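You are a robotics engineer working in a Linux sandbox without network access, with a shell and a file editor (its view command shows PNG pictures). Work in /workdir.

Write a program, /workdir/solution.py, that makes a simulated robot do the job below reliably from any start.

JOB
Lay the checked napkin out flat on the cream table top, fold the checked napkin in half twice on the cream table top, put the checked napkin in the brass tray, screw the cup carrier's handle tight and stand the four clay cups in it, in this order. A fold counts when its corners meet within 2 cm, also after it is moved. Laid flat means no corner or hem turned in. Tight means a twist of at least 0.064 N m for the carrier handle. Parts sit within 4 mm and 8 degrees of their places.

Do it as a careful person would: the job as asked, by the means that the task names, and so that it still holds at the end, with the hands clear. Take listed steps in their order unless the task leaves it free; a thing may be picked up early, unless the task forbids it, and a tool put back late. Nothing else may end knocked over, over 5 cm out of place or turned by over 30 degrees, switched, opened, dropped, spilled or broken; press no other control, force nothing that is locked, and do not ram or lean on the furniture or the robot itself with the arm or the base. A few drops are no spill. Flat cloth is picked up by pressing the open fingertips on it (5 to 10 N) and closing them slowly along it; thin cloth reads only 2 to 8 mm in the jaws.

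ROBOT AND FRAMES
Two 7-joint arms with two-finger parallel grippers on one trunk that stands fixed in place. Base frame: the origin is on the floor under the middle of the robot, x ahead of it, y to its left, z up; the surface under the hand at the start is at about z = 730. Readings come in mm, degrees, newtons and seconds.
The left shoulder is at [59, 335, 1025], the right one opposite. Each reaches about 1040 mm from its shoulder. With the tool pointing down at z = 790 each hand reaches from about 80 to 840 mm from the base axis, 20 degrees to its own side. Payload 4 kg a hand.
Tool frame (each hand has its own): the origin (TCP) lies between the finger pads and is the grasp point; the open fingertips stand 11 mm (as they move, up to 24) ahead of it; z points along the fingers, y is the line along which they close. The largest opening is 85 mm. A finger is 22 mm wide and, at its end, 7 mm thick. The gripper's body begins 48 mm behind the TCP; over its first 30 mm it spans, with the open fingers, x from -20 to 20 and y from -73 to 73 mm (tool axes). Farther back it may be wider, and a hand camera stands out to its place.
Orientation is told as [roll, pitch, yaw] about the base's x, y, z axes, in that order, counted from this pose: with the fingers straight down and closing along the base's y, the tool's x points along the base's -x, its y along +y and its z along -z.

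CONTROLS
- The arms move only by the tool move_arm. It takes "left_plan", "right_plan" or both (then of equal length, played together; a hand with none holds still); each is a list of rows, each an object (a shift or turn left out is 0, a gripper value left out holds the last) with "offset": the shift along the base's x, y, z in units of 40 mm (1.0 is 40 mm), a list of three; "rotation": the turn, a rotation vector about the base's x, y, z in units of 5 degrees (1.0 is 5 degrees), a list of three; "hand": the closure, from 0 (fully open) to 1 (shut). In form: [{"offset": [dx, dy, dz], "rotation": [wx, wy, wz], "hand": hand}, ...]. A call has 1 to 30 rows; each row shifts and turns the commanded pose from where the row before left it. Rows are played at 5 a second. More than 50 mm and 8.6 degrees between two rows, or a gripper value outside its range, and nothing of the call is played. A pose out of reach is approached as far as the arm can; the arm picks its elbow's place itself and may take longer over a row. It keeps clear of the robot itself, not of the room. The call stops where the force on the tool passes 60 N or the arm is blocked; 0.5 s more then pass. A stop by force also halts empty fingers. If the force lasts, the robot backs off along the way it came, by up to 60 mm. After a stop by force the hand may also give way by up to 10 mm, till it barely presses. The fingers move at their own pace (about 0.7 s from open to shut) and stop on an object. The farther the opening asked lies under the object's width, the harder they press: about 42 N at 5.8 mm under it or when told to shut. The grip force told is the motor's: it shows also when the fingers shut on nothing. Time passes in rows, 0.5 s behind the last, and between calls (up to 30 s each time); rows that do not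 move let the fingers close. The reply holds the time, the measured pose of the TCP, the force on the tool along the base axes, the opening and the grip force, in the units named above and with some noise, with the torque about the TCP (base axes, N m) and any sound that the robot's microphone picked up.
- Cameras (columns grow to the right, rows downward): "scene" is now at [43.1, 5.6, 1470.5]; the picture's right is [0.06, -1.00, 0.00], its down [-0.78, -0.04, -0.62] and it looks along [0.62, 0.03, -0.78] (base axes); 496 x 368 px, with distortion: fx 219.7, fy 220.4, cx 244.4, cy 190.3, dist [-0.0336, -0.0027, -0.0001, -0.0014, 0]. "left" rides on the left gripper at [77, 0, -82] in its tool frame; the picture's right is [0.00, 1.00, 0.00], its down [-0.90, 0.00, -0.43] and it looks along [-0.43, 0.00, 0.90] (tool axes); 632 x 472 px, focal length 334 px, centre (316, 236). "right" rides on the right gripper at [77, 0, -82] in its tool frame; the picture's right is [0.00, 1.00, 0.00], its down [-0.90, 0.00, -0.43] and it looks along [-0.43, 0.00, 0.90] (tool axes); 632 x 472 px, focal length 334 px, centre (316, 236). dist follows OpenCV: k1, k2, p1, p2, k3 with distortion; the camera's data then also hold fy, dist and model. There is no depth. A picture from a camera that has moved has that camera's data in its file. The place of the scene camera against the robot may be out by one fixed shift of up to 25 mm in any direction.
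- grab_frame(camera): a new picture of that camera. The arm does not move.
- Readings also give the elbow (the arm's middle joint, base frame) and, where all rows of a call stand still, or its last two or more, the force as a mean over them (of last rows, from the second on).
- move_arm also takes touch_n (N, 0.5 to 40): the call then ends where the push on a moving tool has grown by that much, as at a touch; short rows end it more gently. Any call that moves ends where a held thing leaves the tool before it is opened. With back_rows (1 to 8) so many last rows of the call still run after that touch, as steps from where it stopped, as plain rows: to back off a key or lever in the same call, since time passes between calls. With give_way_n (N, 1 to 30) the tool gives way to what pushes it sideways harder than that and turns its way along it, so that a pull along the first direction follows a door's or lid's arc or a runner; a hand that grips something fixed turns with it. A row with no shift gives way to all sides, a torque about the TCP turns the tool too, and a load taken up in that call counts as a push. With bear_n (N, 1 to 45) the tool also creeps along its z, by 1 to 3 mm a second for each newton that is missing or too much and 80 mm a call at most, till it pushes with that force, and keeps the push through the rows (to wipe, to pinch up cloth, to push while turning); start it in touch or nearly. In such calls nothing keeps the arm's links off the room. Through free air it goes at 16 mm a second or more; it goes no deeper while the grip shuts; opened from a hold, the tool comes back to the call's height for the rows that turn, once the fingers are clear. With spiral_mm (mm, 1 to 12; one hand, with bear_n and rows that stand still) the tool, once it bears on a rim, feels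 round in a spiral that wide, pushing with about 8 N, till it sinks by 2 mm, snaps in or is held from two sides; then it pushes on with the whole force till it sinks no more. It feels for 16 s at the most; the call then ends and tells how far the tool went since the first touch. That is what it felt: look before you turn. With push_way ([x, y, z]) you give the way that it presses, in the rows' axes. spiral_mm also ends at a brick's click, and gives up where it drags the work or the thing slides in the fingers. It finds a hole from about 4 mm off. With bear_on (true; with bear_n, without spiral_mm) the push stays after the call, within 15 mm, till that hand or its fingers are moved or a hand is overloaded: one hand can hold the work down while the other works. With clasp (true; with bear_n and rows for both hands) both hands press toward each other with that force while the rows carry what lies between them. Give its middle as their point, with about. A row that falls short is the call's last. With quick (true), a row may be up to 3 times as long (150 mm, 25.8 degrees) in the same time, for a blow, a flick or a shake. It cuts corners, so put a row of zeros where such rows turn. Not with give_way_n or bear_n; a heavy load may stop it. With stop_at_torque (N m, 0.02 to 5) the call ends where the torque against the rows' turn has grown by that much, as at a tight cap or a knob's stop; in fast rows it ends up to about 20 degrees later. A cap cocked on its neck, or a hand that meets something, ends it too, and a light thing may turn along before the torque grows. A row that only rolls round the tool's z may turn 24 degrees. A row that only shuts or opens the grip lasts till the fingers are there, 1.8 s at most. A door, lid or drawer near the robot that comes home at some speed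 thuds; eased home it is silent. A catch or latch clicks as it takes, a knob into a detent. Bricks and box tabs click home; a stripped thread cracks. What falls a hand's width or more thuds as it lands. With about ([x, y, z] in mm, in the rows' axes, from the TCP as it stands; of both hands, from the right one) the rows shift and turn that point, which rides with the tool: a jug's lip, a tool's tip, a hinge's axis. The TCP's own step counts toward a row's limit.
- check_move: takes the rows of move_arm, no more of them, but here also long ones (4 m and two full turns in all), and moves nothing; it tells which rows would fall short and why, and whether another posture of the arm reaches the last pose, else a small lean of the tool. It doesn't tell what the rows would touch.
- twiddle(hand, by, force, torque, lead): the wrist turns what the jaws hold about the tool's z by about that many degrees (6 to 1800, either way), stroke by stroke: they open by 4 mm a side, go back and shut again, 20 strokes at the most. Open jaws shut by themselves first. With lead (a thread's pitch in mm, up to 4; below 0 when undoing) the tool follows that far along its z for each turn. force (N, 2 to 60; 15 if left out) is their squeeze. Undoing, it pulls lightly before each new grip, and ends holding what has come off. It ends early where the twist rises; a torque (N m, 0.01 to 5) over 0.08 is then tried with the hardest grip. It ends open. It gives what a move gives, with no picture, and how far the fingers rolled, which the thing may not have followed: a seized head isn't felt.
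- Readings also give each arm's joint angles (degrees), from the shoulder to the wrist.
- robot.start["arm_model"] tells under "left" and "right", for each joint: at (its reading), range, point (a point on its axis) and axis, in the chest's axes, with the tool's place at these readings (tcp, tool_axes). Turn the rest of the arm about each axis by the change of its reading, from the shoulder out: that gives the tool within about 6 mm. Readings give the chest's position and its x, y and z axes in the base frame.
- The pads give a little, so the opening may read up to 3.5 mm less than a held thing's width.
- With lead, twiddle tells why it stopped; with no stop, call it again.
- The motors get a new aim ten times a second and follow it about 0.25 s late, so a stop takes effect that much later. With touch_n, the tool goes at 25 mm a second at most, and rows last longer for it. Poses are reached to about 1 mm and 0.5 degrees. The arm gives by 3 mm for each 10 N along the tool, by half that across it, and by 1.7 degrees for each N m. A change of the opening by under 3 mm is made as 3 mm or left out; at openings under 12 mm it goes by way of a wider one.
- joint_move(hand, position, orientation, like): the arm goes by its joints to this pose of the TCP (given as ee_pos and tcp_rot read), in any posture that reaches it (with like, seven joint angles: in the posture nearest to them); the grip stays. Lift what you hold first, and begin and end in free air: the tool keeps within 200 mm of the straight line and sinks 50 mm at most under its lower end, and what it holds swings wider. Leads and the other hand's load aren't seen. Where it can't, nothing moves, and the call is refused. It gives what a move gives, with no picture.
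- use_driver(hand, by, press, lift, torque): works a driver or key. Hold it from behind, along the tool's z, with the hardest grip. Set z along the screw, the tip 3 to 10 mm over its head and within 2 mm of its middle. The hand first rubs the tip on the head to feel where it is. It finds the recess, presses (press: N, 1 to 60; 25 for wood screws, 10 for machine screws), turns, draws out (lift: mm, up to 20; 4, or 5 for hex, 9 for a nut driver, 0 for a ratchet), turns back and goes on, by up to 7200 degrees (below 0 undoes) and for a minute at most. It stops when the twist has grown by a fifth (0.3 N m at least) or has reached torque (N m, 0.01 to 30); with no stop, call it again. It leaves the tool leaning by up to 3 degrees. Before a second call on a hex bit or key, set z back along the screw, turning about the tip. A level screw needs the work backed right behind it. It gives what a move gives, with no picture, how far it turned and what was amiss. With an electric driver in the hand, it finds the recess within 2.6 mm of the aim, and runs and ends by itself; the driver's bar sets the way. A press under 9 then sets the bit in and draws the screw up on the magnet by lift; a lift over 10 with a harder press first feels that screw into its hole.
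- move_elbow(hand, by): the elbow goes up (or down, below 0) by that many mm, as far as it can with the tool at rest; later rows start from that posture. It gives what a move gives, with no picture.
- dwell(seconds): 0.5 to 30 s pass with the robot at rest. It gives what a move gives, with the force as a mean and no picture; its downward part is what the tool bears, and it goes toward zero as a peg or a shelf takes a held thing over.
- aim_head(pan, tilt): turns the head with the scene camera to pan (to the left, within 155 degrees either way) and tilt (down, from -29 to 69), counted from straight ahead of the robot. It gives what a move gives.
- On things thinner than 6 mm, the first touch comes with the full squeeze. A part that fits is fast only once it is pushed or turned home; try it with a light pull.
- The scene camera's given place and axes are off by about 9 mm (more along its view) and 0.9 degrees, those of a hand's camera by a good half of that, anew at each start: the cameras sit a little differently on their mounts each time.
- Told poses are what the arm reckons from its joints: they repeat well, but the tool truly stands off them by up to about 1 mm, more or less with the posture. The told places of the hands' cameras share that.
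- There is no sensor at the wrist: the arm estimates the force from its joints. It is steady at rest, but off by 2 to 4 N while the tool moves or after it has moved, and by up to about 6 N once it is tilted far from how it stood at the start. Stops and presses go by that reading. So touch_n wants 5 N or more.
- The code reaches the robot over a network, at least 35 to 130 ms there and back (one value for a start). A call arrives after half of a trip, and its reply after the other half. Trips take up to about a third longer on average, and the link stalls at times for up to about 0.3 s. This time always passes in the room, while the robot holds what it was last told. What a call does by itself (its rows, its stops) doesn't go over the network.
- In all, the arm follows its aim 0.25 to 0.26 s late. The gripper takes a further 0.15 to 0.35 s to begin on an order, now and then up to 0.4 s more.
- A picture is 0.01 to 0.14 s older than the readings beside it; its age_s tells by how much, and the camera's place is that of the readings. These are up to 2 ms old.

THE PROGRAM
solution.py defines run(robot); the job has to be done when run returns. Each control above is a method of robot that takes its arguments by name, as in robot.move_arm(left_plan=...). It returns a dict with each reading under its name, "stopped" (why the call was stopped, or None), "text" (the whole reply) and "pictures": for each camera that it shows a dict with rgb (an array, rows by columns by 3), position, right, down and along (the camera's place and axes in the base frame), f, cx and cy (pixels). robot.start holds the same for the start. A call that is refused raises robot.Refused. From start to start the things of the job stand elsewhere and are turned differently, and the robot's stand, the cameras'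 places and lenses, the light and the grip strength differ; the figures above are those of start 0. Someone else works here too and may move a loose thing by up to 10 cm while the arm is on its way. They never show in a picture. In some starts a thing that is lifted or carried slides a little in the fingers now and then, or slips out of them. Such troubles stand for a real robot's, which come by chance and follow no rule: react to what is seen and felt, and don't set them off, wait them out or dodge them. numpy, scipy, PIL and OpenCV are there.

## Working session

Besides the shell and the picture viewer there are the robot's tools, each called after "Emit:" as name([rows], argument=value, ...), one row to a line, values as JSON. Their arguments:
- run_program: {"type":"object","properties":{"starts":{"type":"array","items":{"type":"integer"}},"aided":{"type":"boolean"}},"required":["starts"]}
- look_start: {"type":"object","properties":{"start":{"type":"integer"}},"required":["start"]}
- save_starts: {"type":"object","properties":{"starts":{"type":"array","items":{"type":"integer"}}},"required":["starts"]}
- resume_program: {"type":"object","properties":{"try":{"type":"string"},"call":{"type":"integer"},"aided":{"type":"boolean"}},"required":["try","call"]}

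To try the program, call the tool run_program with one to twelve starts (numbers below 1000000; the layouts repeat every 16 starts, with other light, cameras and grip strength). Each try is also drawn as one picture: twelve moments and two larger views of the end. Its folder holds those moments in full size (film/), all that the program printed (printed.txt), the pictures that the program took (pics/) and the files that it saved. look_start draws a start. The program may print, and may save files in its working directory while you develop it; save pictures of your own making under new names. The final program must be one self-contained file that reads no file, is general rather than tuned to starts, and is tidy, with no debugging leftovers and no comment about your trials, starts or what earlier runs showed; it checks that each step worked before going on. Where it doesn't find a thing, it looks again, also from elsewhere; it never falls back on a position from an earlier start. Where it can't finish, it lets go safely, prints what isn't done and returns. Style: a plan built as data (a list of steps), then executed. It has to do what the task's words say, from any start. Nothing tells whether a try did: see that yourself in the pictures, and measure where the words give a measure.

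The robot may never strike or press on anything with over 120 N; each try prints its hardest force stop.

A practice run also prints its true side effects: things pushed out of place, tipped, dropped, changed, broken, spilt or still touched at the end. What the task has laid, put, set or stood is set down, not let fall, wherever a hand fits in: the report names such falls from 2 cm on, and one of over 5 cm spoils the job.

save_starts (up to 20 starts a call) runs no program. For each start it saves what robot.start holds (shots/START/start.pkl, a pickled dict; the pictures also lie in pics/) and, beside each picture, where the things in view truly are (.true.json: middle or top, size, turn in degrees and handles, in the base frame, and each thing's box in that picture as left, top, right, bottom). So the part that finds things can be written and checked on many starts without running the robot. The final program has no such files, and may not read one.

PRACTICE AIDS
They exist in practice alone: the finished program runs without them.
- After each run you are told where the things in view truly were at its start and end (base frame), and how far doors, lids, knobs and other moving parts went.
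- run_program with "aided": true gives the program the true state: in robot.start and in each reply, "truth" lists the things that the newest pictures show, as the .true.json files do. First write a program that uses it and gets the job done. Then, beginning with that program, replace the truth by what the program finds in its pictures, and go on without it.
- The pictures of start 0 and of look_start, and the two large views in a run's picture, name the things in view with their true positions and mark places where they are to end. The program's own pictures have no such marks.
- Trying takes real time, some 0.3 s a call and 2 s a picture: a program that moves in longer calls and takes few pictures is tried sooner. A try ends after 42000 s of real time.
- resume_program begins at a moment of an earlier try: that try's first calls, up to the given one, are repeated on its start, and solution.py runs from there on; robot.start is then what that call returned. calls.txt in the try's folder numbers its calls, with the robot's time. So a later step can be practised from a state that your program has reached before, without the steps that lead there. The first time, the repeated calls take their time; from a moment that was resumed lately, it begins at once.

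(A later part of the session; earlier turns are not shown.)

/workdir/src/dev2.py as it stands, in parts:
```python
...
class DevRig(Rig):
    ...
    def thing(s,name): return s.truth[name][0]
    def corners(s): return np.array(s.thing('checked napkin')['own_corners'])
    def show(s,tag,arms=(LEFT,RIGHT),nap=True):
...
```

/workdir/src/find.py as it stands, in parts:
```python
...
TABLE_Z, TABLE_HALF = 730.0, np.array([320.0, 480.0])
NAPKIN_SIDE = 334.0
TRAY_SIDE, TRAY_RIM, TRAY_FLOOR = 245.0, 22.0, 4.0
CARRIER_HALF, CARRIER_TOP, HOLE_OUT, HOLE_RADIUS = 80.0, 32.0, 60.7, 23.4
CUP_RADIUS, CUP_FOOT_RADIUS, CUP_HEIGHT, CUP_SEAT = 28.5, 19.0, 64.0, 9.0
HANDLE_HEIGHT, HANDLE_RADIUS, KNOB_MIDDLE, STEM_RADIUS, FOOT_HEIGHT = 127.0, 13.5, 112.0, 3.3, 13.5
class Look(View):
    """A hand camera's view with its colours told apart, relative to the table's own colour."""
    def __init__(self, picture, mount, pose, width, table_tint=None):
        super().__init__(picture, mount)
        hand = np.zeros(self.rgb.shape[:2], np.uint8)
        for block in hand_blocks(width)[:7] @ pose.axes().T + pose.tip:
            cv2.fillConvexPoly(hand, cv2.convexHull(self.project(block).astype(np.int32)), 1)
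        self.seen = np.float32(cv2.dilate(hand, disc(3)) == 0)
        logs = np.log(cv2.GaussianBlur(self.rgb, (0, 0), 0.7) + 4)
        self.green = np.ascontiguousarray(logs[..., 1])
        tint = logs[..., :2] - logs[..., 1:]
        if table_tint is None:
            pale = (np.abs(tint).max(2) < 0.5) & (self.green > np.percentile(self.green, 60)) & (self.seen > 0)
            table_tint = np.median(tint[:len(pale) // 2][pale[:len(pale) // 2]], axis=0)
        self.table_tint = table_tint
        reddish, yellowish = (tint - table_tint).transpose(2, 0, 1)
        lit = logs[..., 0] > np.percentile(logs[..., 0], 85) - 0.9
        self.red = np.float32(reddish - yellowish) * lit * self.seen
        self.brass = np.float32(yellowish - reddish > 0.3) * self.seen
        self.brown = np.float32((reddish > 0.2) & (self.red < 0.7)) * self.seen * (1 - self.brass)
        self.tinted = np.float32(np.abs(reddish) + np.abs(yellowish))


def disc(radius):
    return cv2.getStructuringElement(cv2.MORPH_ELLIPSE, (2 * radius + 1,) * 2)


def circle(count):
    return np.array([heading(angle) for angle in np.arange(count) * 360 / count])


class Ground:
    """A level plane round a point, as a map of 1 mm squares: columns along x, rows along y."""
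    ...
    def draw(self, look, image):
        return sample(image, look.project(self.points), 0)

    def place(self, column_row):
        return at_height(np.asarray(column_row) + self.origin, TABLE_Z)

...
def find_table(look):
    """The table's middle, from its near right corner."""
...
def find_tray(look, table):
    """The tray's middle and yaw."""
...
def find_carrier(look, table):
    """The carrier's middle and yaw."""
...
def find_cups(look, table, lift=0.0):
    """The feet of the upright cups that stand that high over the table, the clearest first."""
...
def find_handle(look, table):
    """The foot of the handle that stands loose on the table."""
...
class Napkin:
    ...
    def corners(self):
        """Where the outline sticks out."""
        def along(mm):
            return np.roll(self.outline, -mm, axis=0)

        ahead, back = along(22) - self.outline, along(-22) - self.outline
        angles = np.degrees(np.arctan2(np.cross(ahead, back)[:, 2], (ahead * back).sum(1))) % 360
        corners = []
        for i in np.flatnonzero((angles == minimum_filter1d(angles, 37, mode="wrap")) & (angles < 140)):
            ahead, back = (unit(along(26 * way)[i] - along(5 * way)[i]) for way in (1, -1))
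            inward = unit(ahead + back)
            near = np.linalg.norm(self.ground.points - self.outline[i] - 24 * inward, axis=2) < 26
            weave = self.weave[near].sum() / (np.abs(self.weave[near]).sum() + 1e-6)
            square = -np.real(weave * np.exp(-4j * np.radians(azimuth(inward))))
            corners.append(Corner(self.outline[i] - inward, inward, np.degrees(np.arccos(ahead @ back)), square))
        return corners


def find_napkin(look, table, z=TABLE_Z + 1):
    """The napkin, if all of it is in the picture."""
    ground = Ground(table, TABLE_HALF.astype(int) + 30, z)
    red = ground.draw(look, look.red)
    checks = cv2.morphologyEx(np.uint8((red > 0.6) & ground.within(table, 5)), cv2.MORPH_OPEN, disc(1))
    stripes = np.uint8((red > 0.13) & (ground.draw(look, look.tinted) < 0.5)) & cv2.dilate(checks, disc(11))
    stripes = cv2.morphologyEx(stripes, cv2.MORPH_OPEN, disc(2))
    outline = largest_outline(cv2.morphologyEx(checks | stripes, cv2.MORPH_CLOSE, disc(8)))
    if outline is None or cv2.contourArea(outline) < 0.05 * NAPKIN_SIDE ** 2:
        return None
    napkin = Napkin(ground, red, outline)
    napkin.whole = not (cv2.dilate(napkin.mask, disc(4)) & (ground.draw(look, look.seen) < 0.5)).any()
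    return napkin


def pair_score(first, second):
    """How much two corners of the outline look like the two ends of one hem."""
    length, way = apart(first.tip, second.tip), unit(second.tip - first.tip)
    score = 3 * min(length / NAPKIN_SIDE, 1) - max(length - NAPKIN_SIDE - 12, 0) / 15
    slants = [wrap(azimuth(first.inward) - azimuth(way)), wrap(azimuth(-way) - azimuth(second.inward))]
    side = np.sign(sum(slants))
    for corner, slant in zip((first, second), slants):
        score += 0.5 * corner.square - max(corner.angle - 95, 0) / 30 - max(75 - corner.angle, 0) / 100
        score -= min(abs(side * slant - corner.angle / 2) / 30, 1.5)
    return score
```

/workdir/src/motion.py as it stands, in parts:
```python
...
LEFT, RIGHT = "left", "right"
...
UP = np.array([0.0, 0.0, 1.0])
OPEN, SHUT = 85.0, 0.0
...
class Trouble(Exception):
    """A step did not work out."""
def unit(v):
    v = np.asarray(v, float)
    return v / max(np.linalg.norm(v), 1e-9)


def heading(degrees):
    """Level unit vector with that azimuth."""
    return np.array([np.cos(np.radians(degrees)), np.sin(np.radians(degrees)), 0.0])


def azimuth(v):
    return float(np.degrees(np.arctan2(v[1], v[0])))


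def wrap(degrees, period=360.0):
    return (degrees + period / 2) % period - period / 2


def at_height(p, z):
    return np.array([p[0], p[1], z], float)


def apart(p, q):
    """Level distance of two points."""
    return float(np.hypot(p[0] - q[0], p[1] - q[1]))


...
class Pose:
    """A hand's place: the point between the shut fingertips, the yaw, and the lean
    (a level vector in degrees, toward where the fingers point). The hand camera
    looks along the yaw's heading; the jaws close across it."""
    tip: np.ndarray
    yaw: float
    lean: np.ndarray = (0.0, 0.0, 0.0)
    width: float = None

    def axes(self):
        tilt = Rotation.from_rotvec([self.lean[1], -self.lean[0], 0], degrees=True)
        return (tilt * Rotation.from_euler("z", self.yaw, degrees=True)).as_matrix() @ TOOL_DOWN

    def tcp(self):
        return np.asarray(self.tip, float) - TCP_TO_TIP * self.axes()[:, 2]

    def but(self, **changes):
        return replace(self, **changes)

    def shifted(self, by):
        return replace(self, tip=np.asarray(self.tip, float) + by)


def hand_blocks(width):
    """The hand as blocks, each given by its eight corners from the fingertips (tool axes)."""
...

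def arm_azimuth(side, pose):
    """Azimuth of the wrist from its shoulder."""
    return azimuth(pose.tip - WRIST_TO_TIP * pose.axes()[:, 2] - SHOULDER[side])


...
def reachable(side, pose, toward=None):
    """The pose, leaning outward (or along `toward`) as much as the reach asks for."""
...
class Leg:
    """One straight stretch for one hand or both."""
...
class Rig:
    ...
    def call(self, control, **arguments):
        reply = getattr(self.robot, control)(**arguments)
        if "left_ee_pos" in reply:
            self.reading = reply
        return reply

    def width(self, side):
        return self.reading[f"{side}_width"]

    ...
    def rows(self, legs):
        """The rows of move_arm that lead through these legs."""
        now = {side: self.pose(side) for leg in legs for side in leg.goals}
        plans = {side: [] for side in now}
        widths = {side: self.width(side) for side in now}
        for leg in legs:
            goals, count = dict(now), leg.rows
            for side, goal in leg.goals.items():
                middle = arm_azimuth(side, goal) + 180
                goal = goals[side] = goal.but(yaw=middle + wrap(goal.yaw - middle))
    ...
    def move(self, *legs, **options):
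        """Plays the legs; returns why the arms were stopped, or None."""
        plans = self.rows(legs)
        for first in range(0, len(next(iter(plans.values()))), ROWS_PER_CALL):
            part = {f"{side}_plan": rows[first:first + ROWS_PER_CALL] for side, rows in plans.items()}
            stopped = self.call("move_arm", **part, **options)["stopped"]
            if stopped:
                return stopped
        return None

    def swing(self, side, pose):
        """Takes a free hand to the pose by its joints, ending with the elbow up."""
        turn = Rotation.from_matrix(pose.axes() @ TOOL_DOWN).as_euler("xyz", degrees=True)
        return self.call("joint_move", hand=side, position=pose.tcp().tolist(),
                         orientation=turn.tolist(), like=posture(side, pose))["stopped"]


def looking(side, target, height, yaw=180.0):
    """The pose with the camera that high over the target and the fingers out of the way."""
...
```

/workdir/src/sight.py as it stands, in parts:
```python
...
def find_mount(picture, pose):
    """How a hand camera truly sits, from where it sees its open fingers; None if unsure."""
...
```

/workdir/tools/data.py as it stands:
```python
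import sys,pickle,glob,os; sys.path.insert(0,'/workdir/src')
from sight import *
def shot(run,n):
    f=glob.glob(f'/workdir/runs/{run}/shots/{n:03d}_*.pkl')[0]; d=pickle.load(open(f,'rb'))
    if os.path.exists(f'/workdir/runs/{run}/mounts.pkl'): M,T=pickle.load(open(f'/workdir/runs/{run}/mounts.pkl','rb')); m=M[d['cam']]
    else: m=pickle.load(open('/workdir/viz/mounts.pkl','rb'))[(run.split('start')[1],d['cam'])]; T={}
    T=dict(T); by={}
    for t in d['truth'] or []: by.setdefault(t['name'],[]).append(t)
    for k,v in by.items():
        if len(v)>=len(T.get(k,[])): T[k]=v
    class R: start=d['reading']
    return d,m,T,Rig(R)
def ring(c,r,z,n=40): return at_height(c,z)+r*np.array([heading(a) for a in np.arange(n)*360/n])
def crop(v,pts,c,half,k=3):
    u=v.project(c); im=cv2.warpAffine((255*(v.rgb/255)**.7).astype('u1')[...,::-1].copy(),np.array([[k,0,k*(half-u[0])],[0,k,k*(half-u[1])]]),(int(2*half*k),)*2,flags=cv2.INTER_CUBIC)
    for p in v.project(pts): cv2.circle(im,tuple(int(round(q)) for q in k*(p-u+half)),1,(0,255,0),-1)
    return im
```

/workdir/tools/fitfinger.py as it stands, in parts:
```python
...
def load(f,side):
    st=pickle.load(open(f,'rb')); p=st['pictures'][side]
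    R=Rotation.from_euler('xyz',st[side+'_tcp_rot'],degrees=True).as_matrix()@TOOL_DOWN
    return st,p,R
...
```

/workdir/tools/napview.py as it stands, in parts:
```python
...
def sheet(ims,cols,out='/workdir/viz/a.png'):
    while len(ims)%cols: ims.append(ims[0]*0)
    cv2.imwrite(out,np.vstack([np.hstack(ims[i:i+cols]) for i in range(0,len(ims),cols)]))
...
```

```bash
cd /workdir
python3 - <<'E'
s=open('/workdir/src/motion.py').read()
s=s.replace('''    """A hand's place: the point between the shut fingertips, the yaw, and the lean
    (a level vector in degrees, toward where the fingers point). The hand camera
    looks along the yaw's heading; the jaws close across it."""''','''    """A hand's place: the point between the shut fingertips, the yaw, and the lean
    (a level vector in degrees, toward where the fingers point). The jaws close across
    the yaw's heading; the hand camera sits on the side opposite to that heading."""''')
s=s.replace('''    def swing(self, side, pose):''','''    def reach(self, *legs):
        """Plays the legs, which have to go through to their end."""
        stopped = self.move(*legs)
        if stopped:
            raise Trouble(f"the arm was stopped: {stopped}")
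        for side, goal in legs[-1].goals.items():
            if np.linalg.norm(self.pose(side).tip - goal.tip) > 8:
                raise Trouble(f"the {side} hand fell short of {np.round(goal.tip).tolist()}")

    def swing(self, side, pose):''')
s=s.replace('''def arm_azimuth(side, pose):''','''def hand_corners(pose, width):
    return hand_blocks(width) @ pose.axes().T + pose.tip


def hand_distance(pose, width, points):
    """How near the hand comes to the points."""
    blocks = hand_blocks(width)
    local = ((points - pose.tip) @ pose.axes())[:, None]
    return float(np.linalg.norm(np.clip(local, blocks.min(1), blocks.max(1)) - local, axis=2).min())


def arm_azimuth(side, pose):''')
open('/workdir/src/motion.py','w').write(s)
s=open('/workdir/src/find.py').read()
s=s.replace("hand_blocks(width)[:7] @ pose.axes().T + pose.tip","hand_corners(pose, width)[:7]")
s=s.replace('''        return corners


def find_napkin''','''        return corners

    def quadrangle(self):
        """The four points where straight lines through the outline's sides meet, anticlockwise."""
        box = self.box()
        lines = []
        for start, end in zip(box, np.roll(box, -1, axis=0)):
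            along = unit(end - start)
            share = (self.outline - start) @ along / apart(start, end)
            depth = (self.outline - start) @ np.cross(UP, along)
            side = self.outline[(np.abs(share - 0.5) < 0.42) & (depth < 50)]
            if len(side) < 20:
                return box
            x, y, *point = cv2.fitLine(np.float32(side[:, :2]), cv2.DIST_HUBER, 0, 0.01, 0.01).ravel()
            lines.append([-y, x, np.dot([-y, x], point)])
        pairs = np.stack([np.roll(lines, 1, axis=0), lines], axis=1)
        return np.array([at_height(np.linalg.solve(pair[:, :2], pair[:, 2]), TABLE_Z) for pair in pairs])

    def box(self):
        """The smallest rectangle round the outline, anticlockwise from the near right corner."""
        middle, sides, yaw = cv2.minAreaRect(np.float32(self.outline[:, :2]))
        if abs(wrap(yaw, 180)) > 45:
            sides = sides[::-1]
        return rectangle(at_height(middle, TABLE_Z), wrap(yaw, 90), *sides)

    def blunt(self):
        """How far the outline stays away from each corner of its quadrangle."""
        return np.linalg.norm(self.quadrangle()[:, None] - self.outline, axis=2).min(1)


def rectangle(middle, yaw, length, width):
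    """Its corners, anticlockwise from the near right one."""
    signs = np.array([[-1, -1], [1, -1], [1, 1], [-1, 1]])
    return middle + signs @ [length / 2 * heading(yaw), width / 2 * heading(yaw + 90)]


def side_lengths(corners):
    return np.linalg.norm(corners - np.roll(corners, -1, axis=0), axis=1)


def has_moved(colour, before, now, place):
    """Whether two looks disagree on where that colour is near the place."""
    ground = Ground(place, 130, place[2])
    first, second = (cv2.morphologyEx(np.uint8(ground.draw(look, getattr(look, colour)) > 0.6), cv2.MORPH_CLOSE, disc(9))
                     for look in (before, now))
    seen = cv2.erode(np.uint8(ground.draw(before, before.seen) * ground.draw(now, now.seen) > 0.5), disc(9))
    return cv2.morphologyEx((first ^ second) & seen, cv2.MORPH_OPEN, disc(6)).sum() > 500


def find_napkin''')
open('/workdir/src/find.py','w').write(s)
E
cat > src/cell.py <<'E'
from find import *

# --- The table and what stands on it ---
CLEAR_Z = 915.0                             # fingertips this high pass over everything
BACK_ZONE = np.array([95.0, -10.0])         # a leaflet leans back behind this point (from the table's middle)
BACK_SLOPE = 54.0
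GLANCES = np.array([[0, 0, 0], [-60, 50, 30], [40, -70, 50], [-40, -110, 20], [30, 120, 40]], float)


def column(foot, radius, height):
    """Points on an upright cylinder."""
    return (foot + radius * circle(24) + np.linspace(0, height, 9)[:, None, None] * UP).reshape(-1, 3)


def rim(middle, yaw, side, height):
    """Points on the upper edges of a square thing."""
    corners = rectangle(at_height(middle, TABLE_Z + height), yaw, side, side)
    return np.linspace(corners, np.roll(corners, 1, axis=0), 25).reshape(-1, 3)


class Cell:
    """What is known of the table, and the ways to find out more and to move over it."""

    def __init__(self, rig):
        self.rig = rig
        self.mounts, self.tints = {}, {}
        self.table = self.tray = self.tray_home = self.carrier = self.handle = None
        self.cups = []
        self.last_look = None

    def at(self, x, y, height=0.0):
        """A point counted from the table's middle."""
        return self.table + [x, y, height]

    def look(self, side):
        picture = self.rig.call("grab_frame", camera=side)["pictures"][side]
        self.last_look = Look(picture, self.mounts[side], self.rig.pose(side), self.rig.width(side), self.tints.get(side))
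        self.tints[side] = self.last_look.table_tint
        return self.last_look

    def search(self, what, finder, side, target, height, others=None):
        """Looks down on the target, then from elsewhere, till the finder finds its thing."""
        for glance in GLANCES:
            self.travel({side: looking(side, at_height(target + glance, target[2]), height + glance[2]), **(others or {})})
            found = finder(self.look(side))
            if found is not None:
                return found
        raise Trouble(f"{what} cannot be found")

    def resting(self, side):
        """Where a hand waits, out of the other's way and view."""
        return reachable(side, Pose(self.at(-170, 260 if side == LEFT else -300, 290), 180, width=OPEN))

    def travel(self, goals, over=CLEAR_Z):
        """Takes the hands to their goals, crossing the table no lower than `over`."""
        def raised(pose, side):
            return pose if pose.tip[2] >= over else reachable(side, pose.but(tip=at_height(pose.tip, over)))

        legs = [Leg({side: raised(self.rig.pose(side), side) for side in goals}, rows=0),
                Leg({side: raised(goal, side) for side, goal in goals.items()}), Leg(goals, rows=0)]
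        self.rig.reach(*legs)

    def clearance(self, pose, width, but=None):
        """How near the hand comes to the wall and to the things that stand about, but for the one at `but`."""
        corners = hand_corners(pose, width).reshape(-1, 3) - self.table
        behind = np.maximum(BACK_ZONE[1] - corners[:, 1], (corners[:, 2] * np.cos(np.radians(BACK_SLOPE))
                            - (corners[:, 0] - BACK_ZONE[0]) * np.sin(np.radians(BACK_SLOPE))))
        things = [(cup, column(cup, CUP_RADIUS, CUP_HEIGHT)) for cup in self.cups]
        things += [(self.handle, column(self.handle, HANDLE_RADIUS, HANDLE_HEIGHT)),
                   (None, rim(*self.carrier, 2 * CARRIER_HALF, CARRIER_TOP)), (None, rim(*self.tray, TRAY_SIDE, TRAY_RIM))]
        points = np.vstack([points for place, points in things if but is None or place is None or apart(place, but) > 20])
        return min(hand_distance(pose, width, points), behind.min(), TABLE_HALF[1] - corners[:, 1].max())

    def note_standing(self, look):
        """Takes over what the look shows of the carrier, its handle and the cups; True if all are known."""
        self.carrier = find_carrier(look, self.table) or self.carrier
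        handle = find_handle(look, self.table)
        self.handle = self.handle if handle is None else handle
        cups = find_cups(look, self.table)
        self.cups = (cups + [old for old in self.cups if all(apart(old, cup) > 45 for cup in cups)])[:4]
        return True if self.carrier and self.handle is not None and len(self.cups) == 4 else None


def calibrate(cell):
    """Finds how the hand cameras sit on their mounts."""
    rig = cell.rig
    for side in (LEFT, RIGHT):
        mount = find_mount(rig.robot.start["pictures"][side], rig.pose(side))
        cell.mounts[side] = np.zeros(6) if mount is None else mount


def survey(cell):
    """Finds the table and the things that stand on it."""
    right, left = np.array([470.0, -280.0, TABLE_Z]), np.array([560.0, 300.0, TABLE_Z])
    for side, target in ((LEFT, left), (RIGHT, right)):
        if cell.rig.swing(side, looking(side, target, 470)):
            raise Trouble(f"the {side} arm was stopped on its way to look")
    cell.table = cell.search("the table", find_table, RIGHT, right, 470)
    cell.search("the carrier with its handle and cups", cell.note_standing, LEFT, cell.at(-60, 270), 500,
                {RIGHT: looking(RIGHT, cell.at(-70, -250), 470)})


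def slide_tray(cell, near, goal):
    """Takes the tray, which is near that point, by its near rim and slides it to the goal (middle and yaw)."""
    def grip(place, height, width=None):
        middle, yaw = place
        return {RIGHT: reachable(RIGHT, Pose(at_height(middle - (TRAY_SIDE / 2 - 1.5) * heading(yaw), TABLE_Z + height),
                                             yaw + 90, width=width), heading(yaw))}

    rig = cell.rig
    cell.tray = cell.search("the tray", lambda look: find_tray(look, cell.table), RIGHT, near, 470)
    before, (place, yaw) = cell.last_look, goal(cell.tray)
    if apart(cell.tray[0], place) < 12 and abs(cell.tray[1] - yaw) < 4:
        return
    cell.travel(grip(cell.tray, 70, 36))
    if has_moved("brass", before, cell.look(RIGHT), grip(cell.tray, TRAY_RIM)[RIGHT].tip):
        raise Trouble("the tray has been moved")
    rig.reach(Leg(grip(cell.tray, 10), speed=150), Leg(grip(cell.tray, 10, SHUT)))
    if not 1 < rig.width(RIGHT) < 8:
        raise Trouble("the tray's rim is not in the jaws")
    rig.reach(Leg(grip((place, yaw), 10), speed=160), Leg(grip((place, yaw), 10)), Leg(grip((place, yaw), 10, 30)),
              Leg(grip((place, yaw), 70)))
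    cell.tray = (place, yaw)


def park_tray(cell):
    """Makes room for the napkin."""
    def back_corner(tray):
        cell.tray_home = cell.tray_home or tray
        return cell.at(184, -345), 0.0

    slide_tray(cell, cell.at(-70, -250), back_corner)


def return_tray(cell):
    slide_tray(cell, cell.tray[0], lambda tray: cell.tray_home)
E
cat > src/cloth.py <<'E'
from cell import *

# --- The napkin ---
CORNER_DEPTH, CORNER_OPENING, HEM_SPAN = 17.0, 30.0, 295.0
PINCH_FORCE, LEAST_CLOTH = 7.0, 0.5
AWAY, TOWARD = 1, -1
# Ways to lay a hem: where it ends (x from the table's middle), and the path as (mm before the end, height, speed).
HEM_LAYS = {AWAY: (35, [(380, 350, 240), (380, 170, 200), (120, 60, 200), (0, 5, 140)]),
            TOWARD: (-277, [(430, 350, 240), (430, 325, 100), (260, 250, 200), (60, 60, 200), (0, 4, 120)])}


@dataclass(frozen=True)
class Hold:
    """Two hands on one cloth: how far apart they are, and their yaws counted from the line right to left."""
    span: float
    yaws: tuple

    def poses(self, middle, line=90.0, width=None):
        return {side: reachable(side, Pose(middle + sign * self.span / 2 * heading(line), line + yaw, width=width))
                for side, sign, yaw in zip((LEFT, RIGHT), (1, -1), self.yaws)}

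    def path(self, end, lead, points, line=90.0):
        return [Leg(self.poses(end - back * lead + height * UP, line), speed) for back, height, speed in points]


def lane(cell):
    """The y of the napkin's middle at which it keeps clear of what stands on the left."""
    limits = [cell.table[1] - 115, cell.handle[1] - 255, cell.carrier[0][1] - 310] + [cup[1] - 230 for cup in cell.cups]
    return max(min(limits), cell.table[1] - 220)


def see_napkin(cell):
    def whole(look):
        napkin = find_napkin(look, cell.table)
        return napkin if napkin and napkin.whole else None

    return cell.search("the napkin", whole, RIGHT, at_height([cell.table[0] - 110, lane(cell)], TABLE_Z), 490,
                       {LEFT: cell.resting(LEFT)})


def pinch(cell, poses, height=3.0):
    """Pinches the napkin with these hands, if it still lies where it was seen last."""
    def over(mm):
        return {side: pose.but(tip=at_height(pose.tip, TABLE_Z + mm)) for side, pose in poses.items()}

    rig, before = cell.rig, cell.last_look
    cell.travel({side: reachable(side, pose) for side, pose in over(60).items()})
    if has_moved("red", before, cell.look(RIGHT), over(1)[RIGHT].tip):
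        raise Trouble("the napkin has been moved")
    rig.reach(Leg(over(height), speed=140))
    rig.call("move_arm", bear_n=PINCH_FORCE, **{f"{side}_plan": [{}, {}, {"hand": 1.0}] for side in poses})
    if not holds(rig):
        raise Trouble("the napkin is not in both hands")


def holds(rig):
    return min(rig.width(LEFT), rig.width(RIGHT)) > LEAST_CLOTH


def corner_grips(cell, side, corner, turn):
    """The best pose to pinch the corner if the hand is to turn by that much afterwards, and its worth."""
    best = (-np.inf, None)
    for flip, slant, lean in product((0, 180), (0, 25, -25), (0, 12, -12, 24, -24)):
        yaw = azimuth(corner.inward) + flip + slant
        try:
            pose = reachable(side, Pose(corner.tip + CORNER_DEPTH * corner.inward, yaw, lean * heading(yaw), CORNER_OPENING),
                             heading(yaw))
        except Trouble:
            continue
        roll = (yaw - arm_azimuth(side, pose)) % 360
        turned = roll + turn
        room = min(cell.clearance(pose, CORNER_OPENING), 12)
        worth = (room - 12) / 6 - abs(slant) / 100 - abs(lean) / 100 - abs(turned - 180) / 600
        if room > 2 and min(roll, 360 - roll) > 15 and 30 < turned < 330 and worth > best[0]:
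            best = (worth, pose)
    return best


def choose_corners(cell, napkin, last_lead, missed):
    """The poses to pinch the two corners that look most like the ends of a hem, and the way to lay that hem."""
    choices = []
    for pair in combinations(napkin.corners(), 2):
        left, right = sorted(pair, key=lambda corner: -corner.tip[1])
        outward = (left.tip + right.tip) / 2 - napkin.middle
        lead = AWAY if outward @ np.cross(left.tip - right.tip, UP) > 0 else TOWARD
        worth = pair_score(left, right) + 0.7 * (lead != last_lead)
        worth -= 0.6 * sum(apart(corner.tip, spot) < 30 for corner in pair for spot in missed)
        if apart(left.tip, right.tip) > 170:
            choices.append((worth, left, right, lead))
    best = (-np.inf, None, None)
    for worth, left, right, lead in sorted(choices, key=lambda choice: -choice[0]):
        if worth > best[0]:
            turn = 90 - azimuth(left.tip - right.tip)
            grips = {side: corner_grips(cell, side, corner, turn) for side, corner in ((LEFT, left), (RIGHT, right))}
            worth += sum(grip[0] for grip in grips.values())
            if worth > best[0]:
                best = (worth, {side: grip[1] for side, grip in grips.items()}, lead)
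    if best[1] is None:
        raise Trouble("no two corners of the napkin can be taken")
    return best[1:]


def lay_hem(cell, poses, lead):
    """Lifts the pinched corners, draws the cloth taut between them and lays it down behind them."""
    rig = cell.rig
    between = poses[LEFT].tip - poses[RIGHT].tip
    hold = Hold(np.linalg.norm(between) - 15, tuple(poses[side].yaw - azimuth(between) for side in (LEFT, RIGHT)))
    x, points = HEM_LAYS[lead]
    end = at_height([cell.table[0] + x, lane(cell)], TABLE_Z)
    lifted = at_height([cell.table[0] - 170, lane(cell)], TABLE_Z + 340)
    middle = poses[RIGHT].tip + between / 2
    rig.reach(Leg(hold.poses(middle + [-20, -25, 150], azimuth(between)), speed=200), Leg(hold.poses(lifted)))
    if hold.span < HEM_SPAN - 15:
        rig.move(Leg(replace(hold, span=460).poses(lifted), speed=25), touch_n=5)
        hold = replace(hold, span=apart(rig.pose(LEFT).tip, rig.pose(RIGHT).tip) - 8)
    if abs(hold.span - HEM_SPAN) < 15:
        hold = replace(hold, span=HEM_SPAN)
    if not holds(rig):
        raise Trouble("the napkin has slipped out of a hand")
    rig.reach(*hold.path(end, lead * heading(0), points))
    wider = replace(hold, span=hold.span + 14)
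    rig.reach(Leg(wider.poses(end + 4 * UP, width=32), rows=3), Leg(wider.poses(end + 4 * UP), rows=2),
              Leg(wider.poses(end + 60 * UP)))


def is_flat(napkin):
    return (napkin.spread > 0.93 and side_lengths(napkin.quadrangle()).min() > NAPKIN_SIDE - 12
            and napkin.blunt().max() < 9)


def put_down(cell):
    """Lets go of whatever part of the napkin is still held, low over the table."""
    rig = cell.rig
    for side in (LEFT, RIGHT):
        if LEAST_CLOTH < rig.width(side) < 12 and rig.pose(side).tip[2] > TABLE_Z + 30:
            other = RIGHT if side == LEFT else LEFT
            spot = at_height([cell.table[0], lane(cell) + (100 if side == LEFT else -60)], TABLE_Z + 10)
            rig.move(Leg({other: rig.pose(other).but(width=30)}))
            rig.move(Leg({other: cell.resting(other), side: reachable(side, Pose(spot + [-250, 0, 250], 180))}),
                     Leg({side: reachable(side, Pose(spot, 180))}, speed=180))
    rig.move(Leg({side: rig.pose(side).but(width=32) for side in (LEFT, RIGHT)}, rows=4))


def lay_flat(cell, lays=8):
    """Lays one hem after the other till the napkin is flat."""
    lead, missed = TOWARD, []
    napkin = see_napkin(cell)
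    for _ in range(lays):
        if is_flat(napkin):
            return
        poses, way = choose_corners(cell, napkin, lead, missed)
        try:
            pinch(cell, poses)
            lay_hem(cell, poses, way)
            lead, missed = way, []
        except Trouble as trouble:
            print(f"Taking the napkin again: {trouble}.")
            missed += [pose.tip for side, pose in poses.items() if cell.rig.width(side) <= LEAST_CLOTH]
            put_down(cell)
        napkin = see_napkin(cell)
    if not is_flat(napkin):
        raise Trouble("the napkin does not lie flat")
E
cat > src/devrun.py <<'E'
"""Development wrapper: runs steps with logging; keeps the cell's state for resumed tries."""
import sys, traceback, copy, glob
from dev2 import *
import find, cell as cellmod, cloth
from cloth import *
def r0(a): return np.round(np.array(a,float)).astype(int).tolist()
def log(*a): print(*[str(x).replace(', ',',') for x in a],flush=True)
def wrapf(mod,name,after=None,before=None):
    f=getattr(mod,name)
    def g(*a,**k):
        if before: before(*a,**k)
        try: r=f(*a,**k)
        except Trouble:
            if after and getattr(after,'always',0): after(None,*a,**k)
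            raise
        if after: after(r,*a,**k)
        return r
    setattr(mod,name,g)
def save(c):
    st={k:v for k,v in c.__dict__.items() if k not in('rig','last_look')}
    pickle.dump(st,open('state.pkl','wb')); pickle.dump((c.mounts,c.rig.truth),open('mounts.pkl','wb'))
    os.makedirs('states',exist_ok=True); pickle.dump(st,open(f'states/{c.rig.n:03d}.pkl','wb'))
def nap_after(n,c,*a,**k):
    d=c.rig; t=d.truth.get('checked napkin',[None])[0]; save(c)
    log(f"[{d.n}] t={d.reading['time_s']:.0f} rt={time.time()-d.t0:.0f} nap {n.spread:.2f} sides{r0(side_lengths(n.quadrangle()))} blunt{r0(n.blunt())}",
        t and f"| {t['lies_open']} {r0(np.array(t['own_corners'])-c.table)}")
def pinch_after(r,c,poses,*a,**k):
    d=c.rig; log('   pinch',*[f"{s[0]}{r0(p.tip[:2]-c.table[:2])} y{p.yaw%360:.0f} l{np.linalg.norm(p.lean):.0f} w{d.width(s)} f{d.reading[s+'_grasp_force']:.0f}" for s,p in poses.items()])
pinch_after.always=1
wrapf(cloth,'see_napkin',nap_after); wrapf(cloth,'pinch',pinch_after)
def lay_after(r,c,poses,lead): log('   laid',lead,'span',round(apart(c.rig.pose(LEFT).tip,c.rig.pose(RIGHT).tip)-14))
wrapf(cloth,'lay_hem',lay_after)
def start(robot,state=None):
    c=Cell(DevRig(robot))
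    if state: c.__dict__.update(pickle.load(open('/workdir/runs/'+state,'rb')))
    return c
def steps(c,*fs):
    for f in fs:
        try: f(c)
        except Trouble as e: log('TROUBLE in',f.__name__,e); return False
        except Exception: traceback.print_exc(file=sys.stdout); return False
        save(c); log(f"[{c.rig.n}] t={c.rig.reading['time_s']:.0f} rt={time.time()-c.rig.t0:.0f} done {f.__name__}")
    return True
E
cat > solution.py <<'E'
import sys; sys.path.insert(0,'/workdir/src')
from devrun import *
def run(robot):
    c=start(robot)
    def lay_flat(c): cloth.lay_flat(c,4)
    steps(c,calibrate,survey,park_tray,lay_flat)
E
cat > /tmp/t.py <<'E'
import sys; sys.path.insert(0,'/workdir/tools')
from testfind import *
from cloth import *
for s in range(96,104):
    run=f'025_start{s}'; R,T=look(run,4); l,T=look(run,7,R.table_tint)
    c=Cell(None); c.table=find_table(R); c.tray=(c.at(184,-345),0.); c.cups=[at_height(k['centre'],730) for k in T['clay tea cup']]
    c.handle=at_height(T['carrier handle'][0]['centre'],730); k=T['cup carrier'][0]; c.carrier=(at_height(k['centre'],730),k['yaw'])
    t=time.time(); n=find_napkin(l,c.table); p,lead=choose_corners(c,n,TOWARD,[])
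    print(s,lead,[(np.round(q.tip-c.table)[:2].tolist(),round(q.yaw%360),round(np.linalg.norm(q.lean)),round(c.clearance(q,30))) for q in p.values()],round(lane(c)-c.table[1]),round(time.time()-t,1),n.blunt().round(),has_moved('red',l,look(run,10,R.table_tint)[0],n.middle))
E
python3 /tmp/t.py
```

```text
96 1 [([29.0, 70.0], 227, 24, 11), ([65.0, -119.0], 149, 10, 49)] -115 0.3 [31.  1. 18.  7.] False
97 1 [([37.0, 37.0], 215, 0, 27), ([20.0, -159.0], 120, 0, 63)] -115 0.3 [27.  8.  1. 10.] True
98 1 [([-17.0, 42.0], 189, 0, 21), ([-104.0, -124.0], 110, 0, 139)] -115 0.3 [27.  8.  9.  9.] False
99 1 [([-67.0, 84.0], 236, 0, 30), ([-6.0, -81.0], 162, 0, 66)] -115 0.3 [ 3.  7. 18.  2.] False
100 1 [([-10.0, 64.0], 200, 0, 26), ([-62.0, -111.0], 131, 0, 100)] -115 0.3 [16.  2.  7.  5.] True
101 1 [([-16.0, 89.0], 163, 12, 20), ([-91.0, -81.0], 118, 0, 127)] -115 0.3 [24.  9.  6. 14.] False
102 1 [([45.0, 76.0], 202, 0, 18), ([-49.0, -103.0], 113, 0, 94)] -115 0.3 [13.  1. 19.  2.] False
103 1 [([9.0, 112.0], 224, 12, 15), ([30.0, -99.0], 137, 0, 53)] -115 0.3 [35. 16. 30.  5.] False
```

```bash
cd /workdir; cat > /tmp/t.py <<'E'
import sys; sys.path.insert(0,'/workdir/tools')
from testfind import *
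ims=[]
for s in (97,100,101,102):
    run=f'025_start{s}'; R,T=look(run,4); l,T=look(run,7,R.table_tint); m=look(run,10,R.table_tint)[0]
    n=find_napkin(l,find_table(R)); g=Ground(n.middle,150,730)
    a,b=(cv2.morphologyEx(np.uint8(g.draw(k,k.red)>.6),cv2.MORPH_CLOSE,disc(9)) for k in(l,m))
    ims.append(np.vstack([g.draw(l,l.rgb)[...,::-1],g.draw(m,m.rgb)[...,::-1],np.dstack([a*255,b*255,g.draw(m,m.seen)*100])]))
cv2.imwrite('viz/a.png',np.hstack(ims))
E
python3 /tmp/t.py
```

```text
[ WARN:0@1.251] global loadsave.cpp:1063 imwrite_ Unsupported depth image for selected encoder is fallbacked to CV_8U.
```

View /workdir/viz/a.png

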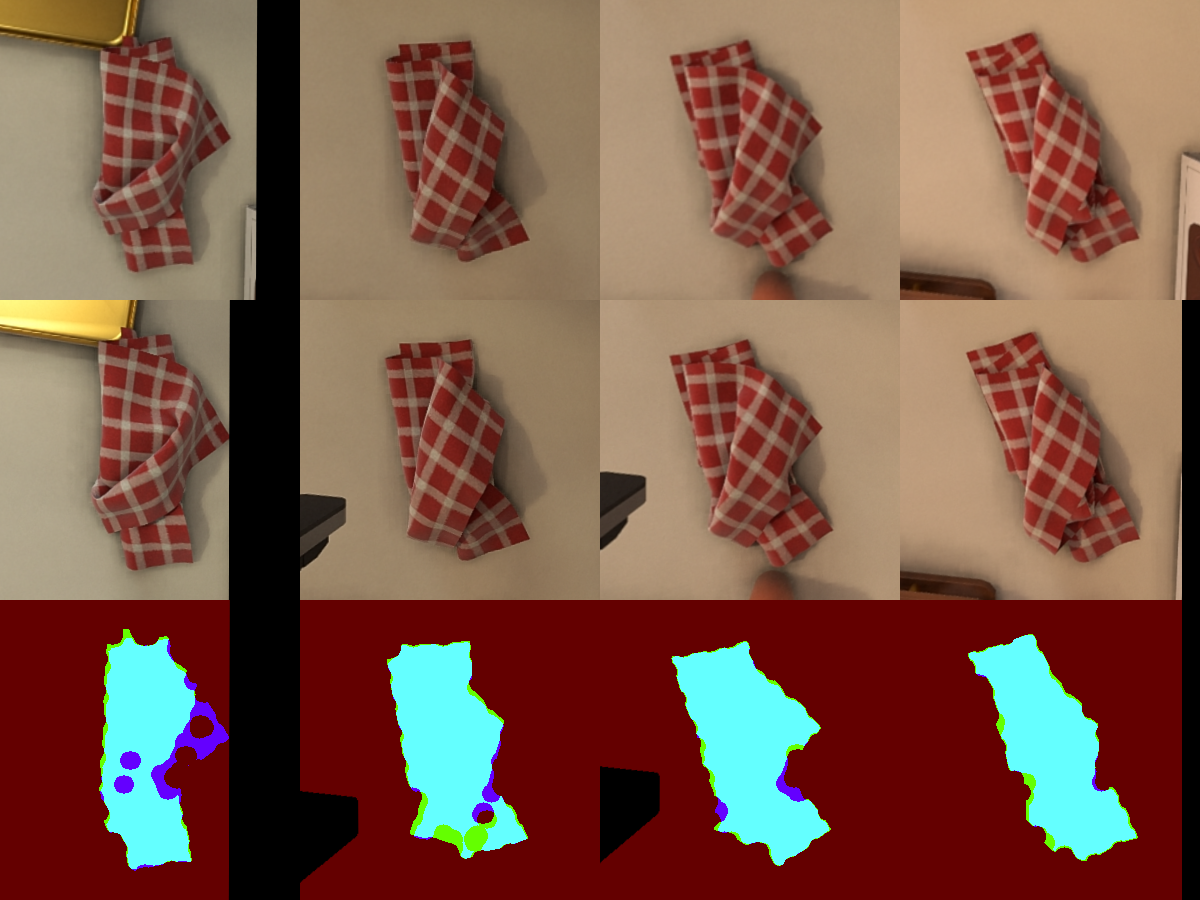

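```bash
cd /workdir; python3 - <<'E'
s=open('src/find.py').read()
a=s.index('def has_moved'); b=s.index('def find_napkin')
s=s[:a]+'''def has_moved(colour, before, now, place):
    """Whether, near the place, one look shows that colour where the other shows the bare table."""
    ground = Ground(place, 130, place[2])
    there = [ground.draw(look, getattr(look, colour)) > 0.7 for look in (before, now)]
    bare = [cv2.erode(np.uint8(ground.draw(look, look.seen * (look.tinted < 0.2)) > 0.5), disc(11)) for look in (before, now)]
    return (there[0] * bare[1]).sum() + (there[1] * bare[0]).sum() > 250


'''+s[b:]
s=s.replace('''        lit = logs[..., 0] > np.percentile(logs[..., 0], 85) - 0.9
''','''        self.tinted = np.float32(np.abs(reddish) + np.abs(yellowish))
        lit = logs[..., 0] > np.percentile(logs[..., 0][self.tinted <= max(self.tinted.min(), 0.15)], 70) - 1.0
''')
s=s.replace('''* (1 - self.brass)
        self.tinted = np.float32(np.abs(reddish) + np.abs(yellowish))
''','''* (1 - self.brass)
''')
open('src/find.py','w').write(s)
E
cat > /tmp/t.py <<'E'
import sys; sys.path.insert(0,'/workdir/tools')
from testfind import *
for s in range(96,104):
    run=f'025_start{s}'; R,T=look(run,4); l,T=look(run,7,R.table_tint); m=look(run,10,R.table_tint)[0]
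    n=find_napkin(l,find_table(R)); o=[round(n.spread,3),has_moved('red',l,m,n.middle)]
    t=find_tray(l,find_table(R))[0]+[-120,0,22]; o.append(has_moved('brass',l,R,t))
    m.position+=[15,15,0]; R.position+=[15,15,0]; print(s,o,has_moved('red',l,m,n.middle),has_moved('brass',l,R,t))
E
python3 /tmp/t.py; python3 tools/testfind.py | cut -c1-250
```

```text
96 [0.173, np.False_, np.False_] True True
97 [0.176, np.False_, np.False_] True True
98 [0.177, np.False_, np.False_] True False
99 [0.168, np.False_, np.False_] True True
100 [0.166, np.False_, np.False_] True False
101 [0.179, np.False_, np.False_] True True
102 [0.163, np.False_, np.False_] True True
103 [0.19, np.False_, np.False_] True False
96 table [-1.0,-1.0] tray ([0.5,-0.7],-0.1) car ([0.4,-1.1],(0.4)) car ([-0.4,-0.2],(0.2)) h None h [0.2,0.6] h [-0.1,0.8]
    cups [[-0.2,0.3],[0.4,1.6],[0.2,-0.5]] cups [[0.1,0.1]]
97 table [-1.0,2.0] tray ([1.6,1.8],-0.0) car ([-0.7,1.6],(0.1)) car ([-0.6,1.5],(-0.2)) h None h [-2.4,3.7] h [-1.0,1.5]
    cups [[-0.8,1.5],[-1.9,3.1],[-0.5,1.9]] cups [[-1.0,1.0]]
98 table [1.0,1.0] tray ([0.4,1.8],0.1) car ([-0.6,0.6],(-0.7)) car ([-0.9,-0.3],(-0.7)) h [-0.0,-0.2] h [-1.1,0.1] h [-0.9,-0.2]
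    cups [[0.3,0.3],[-1.0,-0.1],[0.3,-0.2],[-0.7,-0.4]] cups [[-0.7,-1.0]]
99 table [-2.0,0.0] tray ([-0.2,0.0],0.2) car ([-0.1,0.3],(-0.4)) car ([0.0,0.3],(-0.3)) h None h [-1.4,0.6] h [-0.8,0.5]
    cups [[-0.6,-0.0],[-0.6,0.4],[-1.0,0.2],[-1.4,0.0]] cups [[-0.4,0.0]]
100 table [-3.0,1.0] tray ([-1.0,2.0],0.0) car ([-0.1,0.9],(0.3)) car ([-0.5,0.6],(0.2)) h None h None h [-0.1,0.3]
    cups [[-0.6,1.6],[-0.9,1.2],[-0.1,0.6],[-0.0,0.1]] cups [[1.6,1.1],[0.7,0.5]]
101 table [-2.0,1.0] tray ([0.4,2.4],-0.3) car ([-0.4,1.0],(-0.4)) car ([-0.4,-0.5],(-0.6)) h None h None h [-0.8,-0.3]
    cups [[-0.8,0.9],[-0.7,1.6],[-0.4,0.4]] cups [[-0.6,-0.0]]
102 table [-1.0,1.0] tray ([-0.5,2.4],-0.4) car ([0.8,0.0],(0.1)) car ([0.6,-0.4],(0.1)) h [0.4,-0.2] h [1.3,0.0] h [0.3,-0.2]
    cups [[0.4,-0.2],[-0.2,-0.8],[0.3,-0.2]] cups [[0.5,-0.5],[0.2,-0.5],[0.4,-0.9]]
103 table [1.0,-1.0] tray ([1.6,1.4],0.3) car ([0.8,0.8],(0.2)) car ([0.2,0.3],(0.2)) h [0.2,0.9] h [0.2,1.4] h [0.1,0.1]
    cups [[0.6,1.8],[0.6,1.5],[0.5,0.8],[-0.2,1.1]] cups [[1.7,0.4],[1.1,0.4]]
```

Emit:
run_program(starts=[3,7], aided=true)

```text
start 3: the program ran to its end; ended at 151 s after 54 calls; force stops 0; side effects: none; picture: runs/026_start3/film.png
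truly, at the start (base frame, mm): checked napkin middle [605.0, -3.0, 746.0], its own corners [[613.0, 113.0, 732.0], [589.0, 2.0, 730.0], [608.0, -122.0, 731.0], [643.0, 27.0, 730.0]], 17% lying open; cream table top top [670.0, 10.0, 730.0], turned -90.0 degrees; tea tray top [634.0, -299.0, 734.0], turned -104.0 degrees; cup carrier middle [458.0, 289.0, 753.0], turned -83.0 degrees; clay tea cup middle [569.0, 437.0, 762.0], turned 108.0 degrees; clay tea cup middle [604.0, 310.0, 762.0], turned 124.0 degrees; clay tea cup middle [685.0, 416.0, 762.0], turned -91.0 degrees; clay tea cup middle [702.0, 338.0, 762.0], turned -90.0 degrees; carrier handle middle [686.0, 210.0, 793.0], turned -114.0 degrees; brass tray middle [634.0, -299.0, 741.0], turned -104.0 degrees; carrier leaflet middle [862.0, 238.0, 863.0], turned -93.0 degrees
truly, at the end (base frame, mm): checked napkin middle [554.0, -112.0, 732.0], its own corners [[719.0, 57.0, 743.0], [390.0, 49.0, 738.0], [389.0, -284.0, 734.0], [724.0, -271.0, 731.0]], 96% lying open; cream table top top [670.0, 10.0, 730.0], turned -90.0 degrees; tea tray top [854.0, -337.0, 734.0], turned -90.0 degrees; cup carrier middle [458.0, 289.0, 753.0], turned -83.0 degrees; clay tea cup middle [569.0, 437.0, 762.0], turned 108.0 degrees; clay tea cup middle [604.0, 310.0, 762.0], turned 124.0 degrees; clay tea cup middle [685.0, 416.0, 762.0], turned -91.0 degrees; clay tea cup middle [702.0, 338.0, 762.0], turned -90.0 degrees; carrier handle middle [686.0, 210.0, 793.0], turned -114.0 degrees; carrier leaflet middle [862.0, 238.0, 863.0], turned -93.0 degrees
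truly, parts that move: microwave turntable turns from 0 (shut) to 90 (open) degrees: 0 at the start, 0 to 0 on the way, 0 at the end; microwave door turns from 0 (shut) to 100 (open) degrees: 0 at the start, 0 to 0 on the way, 0 at the end
[0] t=0 rt=1 done calibrate
[6] t=20 rt=45 done survey
[12] t=32 rt=77 done park_tray
[14] t=35 rt=86 nap 0.17 sides[96,210,103,182] blunt[6,8,19,2] | 0.17 [[-57,101,2],[-81,-10,0],[-62,-134,1],[-27,15,0]]
   pinch l[-67,85] y239 l0 w2.0 f32 r[-6,-82] y158 l0 w2.8 f11
   laid 1 span 347
[24] t=64 rt=385 nap 0.57 sides[224,392,276,210] blunt[55,10,5,29] | 0.57 [[52,62,7],[-221,-117,1],[-2,-259,2],[-49,-236,1]]
   pinch l[35,53] y38 l0 w2.0 f32 r[-201,-117] y177 l0 w2.0 f5
   laid -1 span 296
[36] t=97 rt=549 nap 0.92 sides[331,329,317,315] blunt[1,6,27,22] | 0.93 [[-286,46,8],[-302,-283,5],[31,-292,1],[-11,5,1]]
   pinch l[-288,-267] y224 l0 w2.5 f4 r[16,-275] y314 l0 w2.8 f6
   laid -1 span 295
[45] t=125 rt=842 nap 0.93 sides[315,330,325,320] blunt[3,5,4,4] | 0.93 [[30,68,8],[-298,42,7],[-294,-277,13],[28,-265,1]]
   pinch l[17,53] y225 l0 w2.0 f32 r[13,-250] y135 l0 w1.7 f3
   laid 1 span 295
[54] t=151 rt=1032 nap 0.96 sides[332,320,324,335] blunt[5,0,3,5] | 0.96 [[49,45,13],[-280,37,8],[-281,-296,4],[54,-283,1]]
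TROUBLE in lay_flat the napkin does not lie flat

start 7: the program ran to its end; ended at 140 s after 51 calls; force stops 0; side effects: none; picture: runs/026_start7/film.png
truly, at the start (base frame, mm): checked napkin middle [562.0, 74.0, 745.0], its own corners [[593.0, 188.0, 731.0], [521.0, 92.0, 730.0], [551.0, -58.0, 731.0], [628.0, 104.0, 731.0]], 20% lying open; cream table top top [570.0, 60.0, 730.0], turned -90.0 degrees; tea tray top [485.0, -260.0, 734.0], turned -94.0 degrees; cup carrier middle [359.0, 347.0, 753.0], turned -115.0 degrees; clay tea cup middle [578.0, 462.0, 762.0], turned 7.0 degrees; clay tea cup middle [513.0, 384.0, 762.0], turned -90.0 degrees; clay tea cup middle [532.0, 265.0, 762.0], turned -126.0 degrees; clay tea cup middle [452.0, 502.0, 762.0], turned 1.0 degrees; carrier handle middle [610.0, 270.0, 793.0], turned -100.0 degrees; carrier leaflet middle [758.0, 295.0, 863.0], turned -95.0 degrees; brass tray middle [485.0, -260.0, 741.0], turned -94.0 degrees
truly, at the end (base frame, mm): checked napkin middle [440.0, -64.0, 732.0], its own corners [[280.0, 106.0, 737.0], [277.0, -222.0, 738.0], [599.0, -240.0, 731.0], [602.0, 96.0, 734.0]], 93% lying open; cream table top top [570.0, 60.0, 730.0], turned -90.0 degrees; tea tray top [757.0, -286.0, 734.0], turned -90.0 degrees; cup carrier middle [359.0, 347.0, 753.0], turned -115.0 degrees; clay tea cup middle [578.0, 462.0, 762.0], turned 7.0 degrees; clay tea cup middle [513.0, 384.0, 762.0], turned -90.0 degrees; clay tea cup middle [532.0, 265.0, 762.0], turned -126.0 degrees; clay tea cup middle [452.0, 502.0, 762.0], turned 1.0 degrees; carrier handle middle [610.0, 270.0, 793.0], turned -100.0 degrees; carrier leaflet middle [758.0, 295.0, 863.0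], turned -95.0 degrees
truly, parts that move: microwave door turns from 0 (shut) to 100 (open) degrees: 0 at the start, 0 to 0 on the way, 0 at the end; microwave turntable turns from 0 (shut) to 90 (open) degrees: 0 at the start, 0 to 0 on the way, 0 at the end
[0] t=0 rt=1 done calibrate
[6] t=20 rt=44 done survey
[12] t=32 rt=79 done park_tray
[14] t=36 rt=89 nap 0.19 sides[107,214,112,231] blunt[26,19,22,5] | 0.2 [[21,129,1],[-51,33,0],[-21,-117,1],[56,45,1]]
   pinch l[11,113] y227 l12 w2.9 f5 r[32,-101] y136 l0 w2.3 f5
   laid 1 span 432
[24] t=67 rt=388 nap 0.53 sides[97,374,317,322] blunt[18,2,12,5] | 0.54 [[44,130,6],[-186,-101,1],[3,-324,9],[-106,-143,1]]
   pinch l[38,114] y51 l0 w2.1 f30 r[-164,-102] y182 l0 w1.6 f30
   laid -1 span 294
[33] t=91 rt=485 nap 0.91 sides[329,332,312,306] blunt[4,9,3,1] | 0.91 [[-292,46,11],[-296,-285,3],[32,-297,1],[16,34,2]]
   pinch l[6,18] y229 l0 w2.9 f6 r[19,-285] y135 l12 w2.1 f30
  SHORT by 7 
   laid 1 span 294
[42] t=116 rt=751 nap 0.95 sides[322,319,328,336] blunt[1,0,2,4] | 0.96 [[-281,68,2],[-281,-270,3],[46,-277,5],[50,51,5]]
   pinch l[-265,52] y132 l0 w2.3 f6 r[-264,-258] y225 l0 w1.6 f30
   laid -1 span 294
[51] t=140 rt=982 nap 0.93 sides[326,331,320,315] blunt[1,6,1,1] | 0.93 [[-292,47,7],[-295,-281,8],[27,-299,1],[30,37,4]]
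TROUBLE in lay_flat the napkin does not lie flat
```

```bash
cd /workdir; cat > tools/naps.py <<'E'
import sys; sys.path.insert(0,'/workdir/tools')
from napview import *
import re
# usage: naps.py cols scale run[:n,n] ...
cols,k=int(sys.argv[1]),float(sys.argv[2]); ims=[]
for a in sys.argv[3:]:
    run,_,ns=a.partition(':'); st=pickle.load(open(f'/workdir/runs/{run}/state.pkl','rb'))
    ns=[int(n) for n in ns.split(',')] if ns else [int(m) for m in re.findall(r'^\[(\d+)\].* nap ',open(f'/workdir/runs/{run}/printed.txt').read(),re.M)]
    for n in ns:
        l,T=look(run,n,st['tints']['right']); ims.append(draw(l,st['table'],T,k,(200,210),f'{run[-6:]} {n}'))
sheet(ims,cols)
E
python3 tools/naps.py 4 1.15 026_start3:24,36,45,54 026_start7:24,33,42,51
```

```text
(no output)
```

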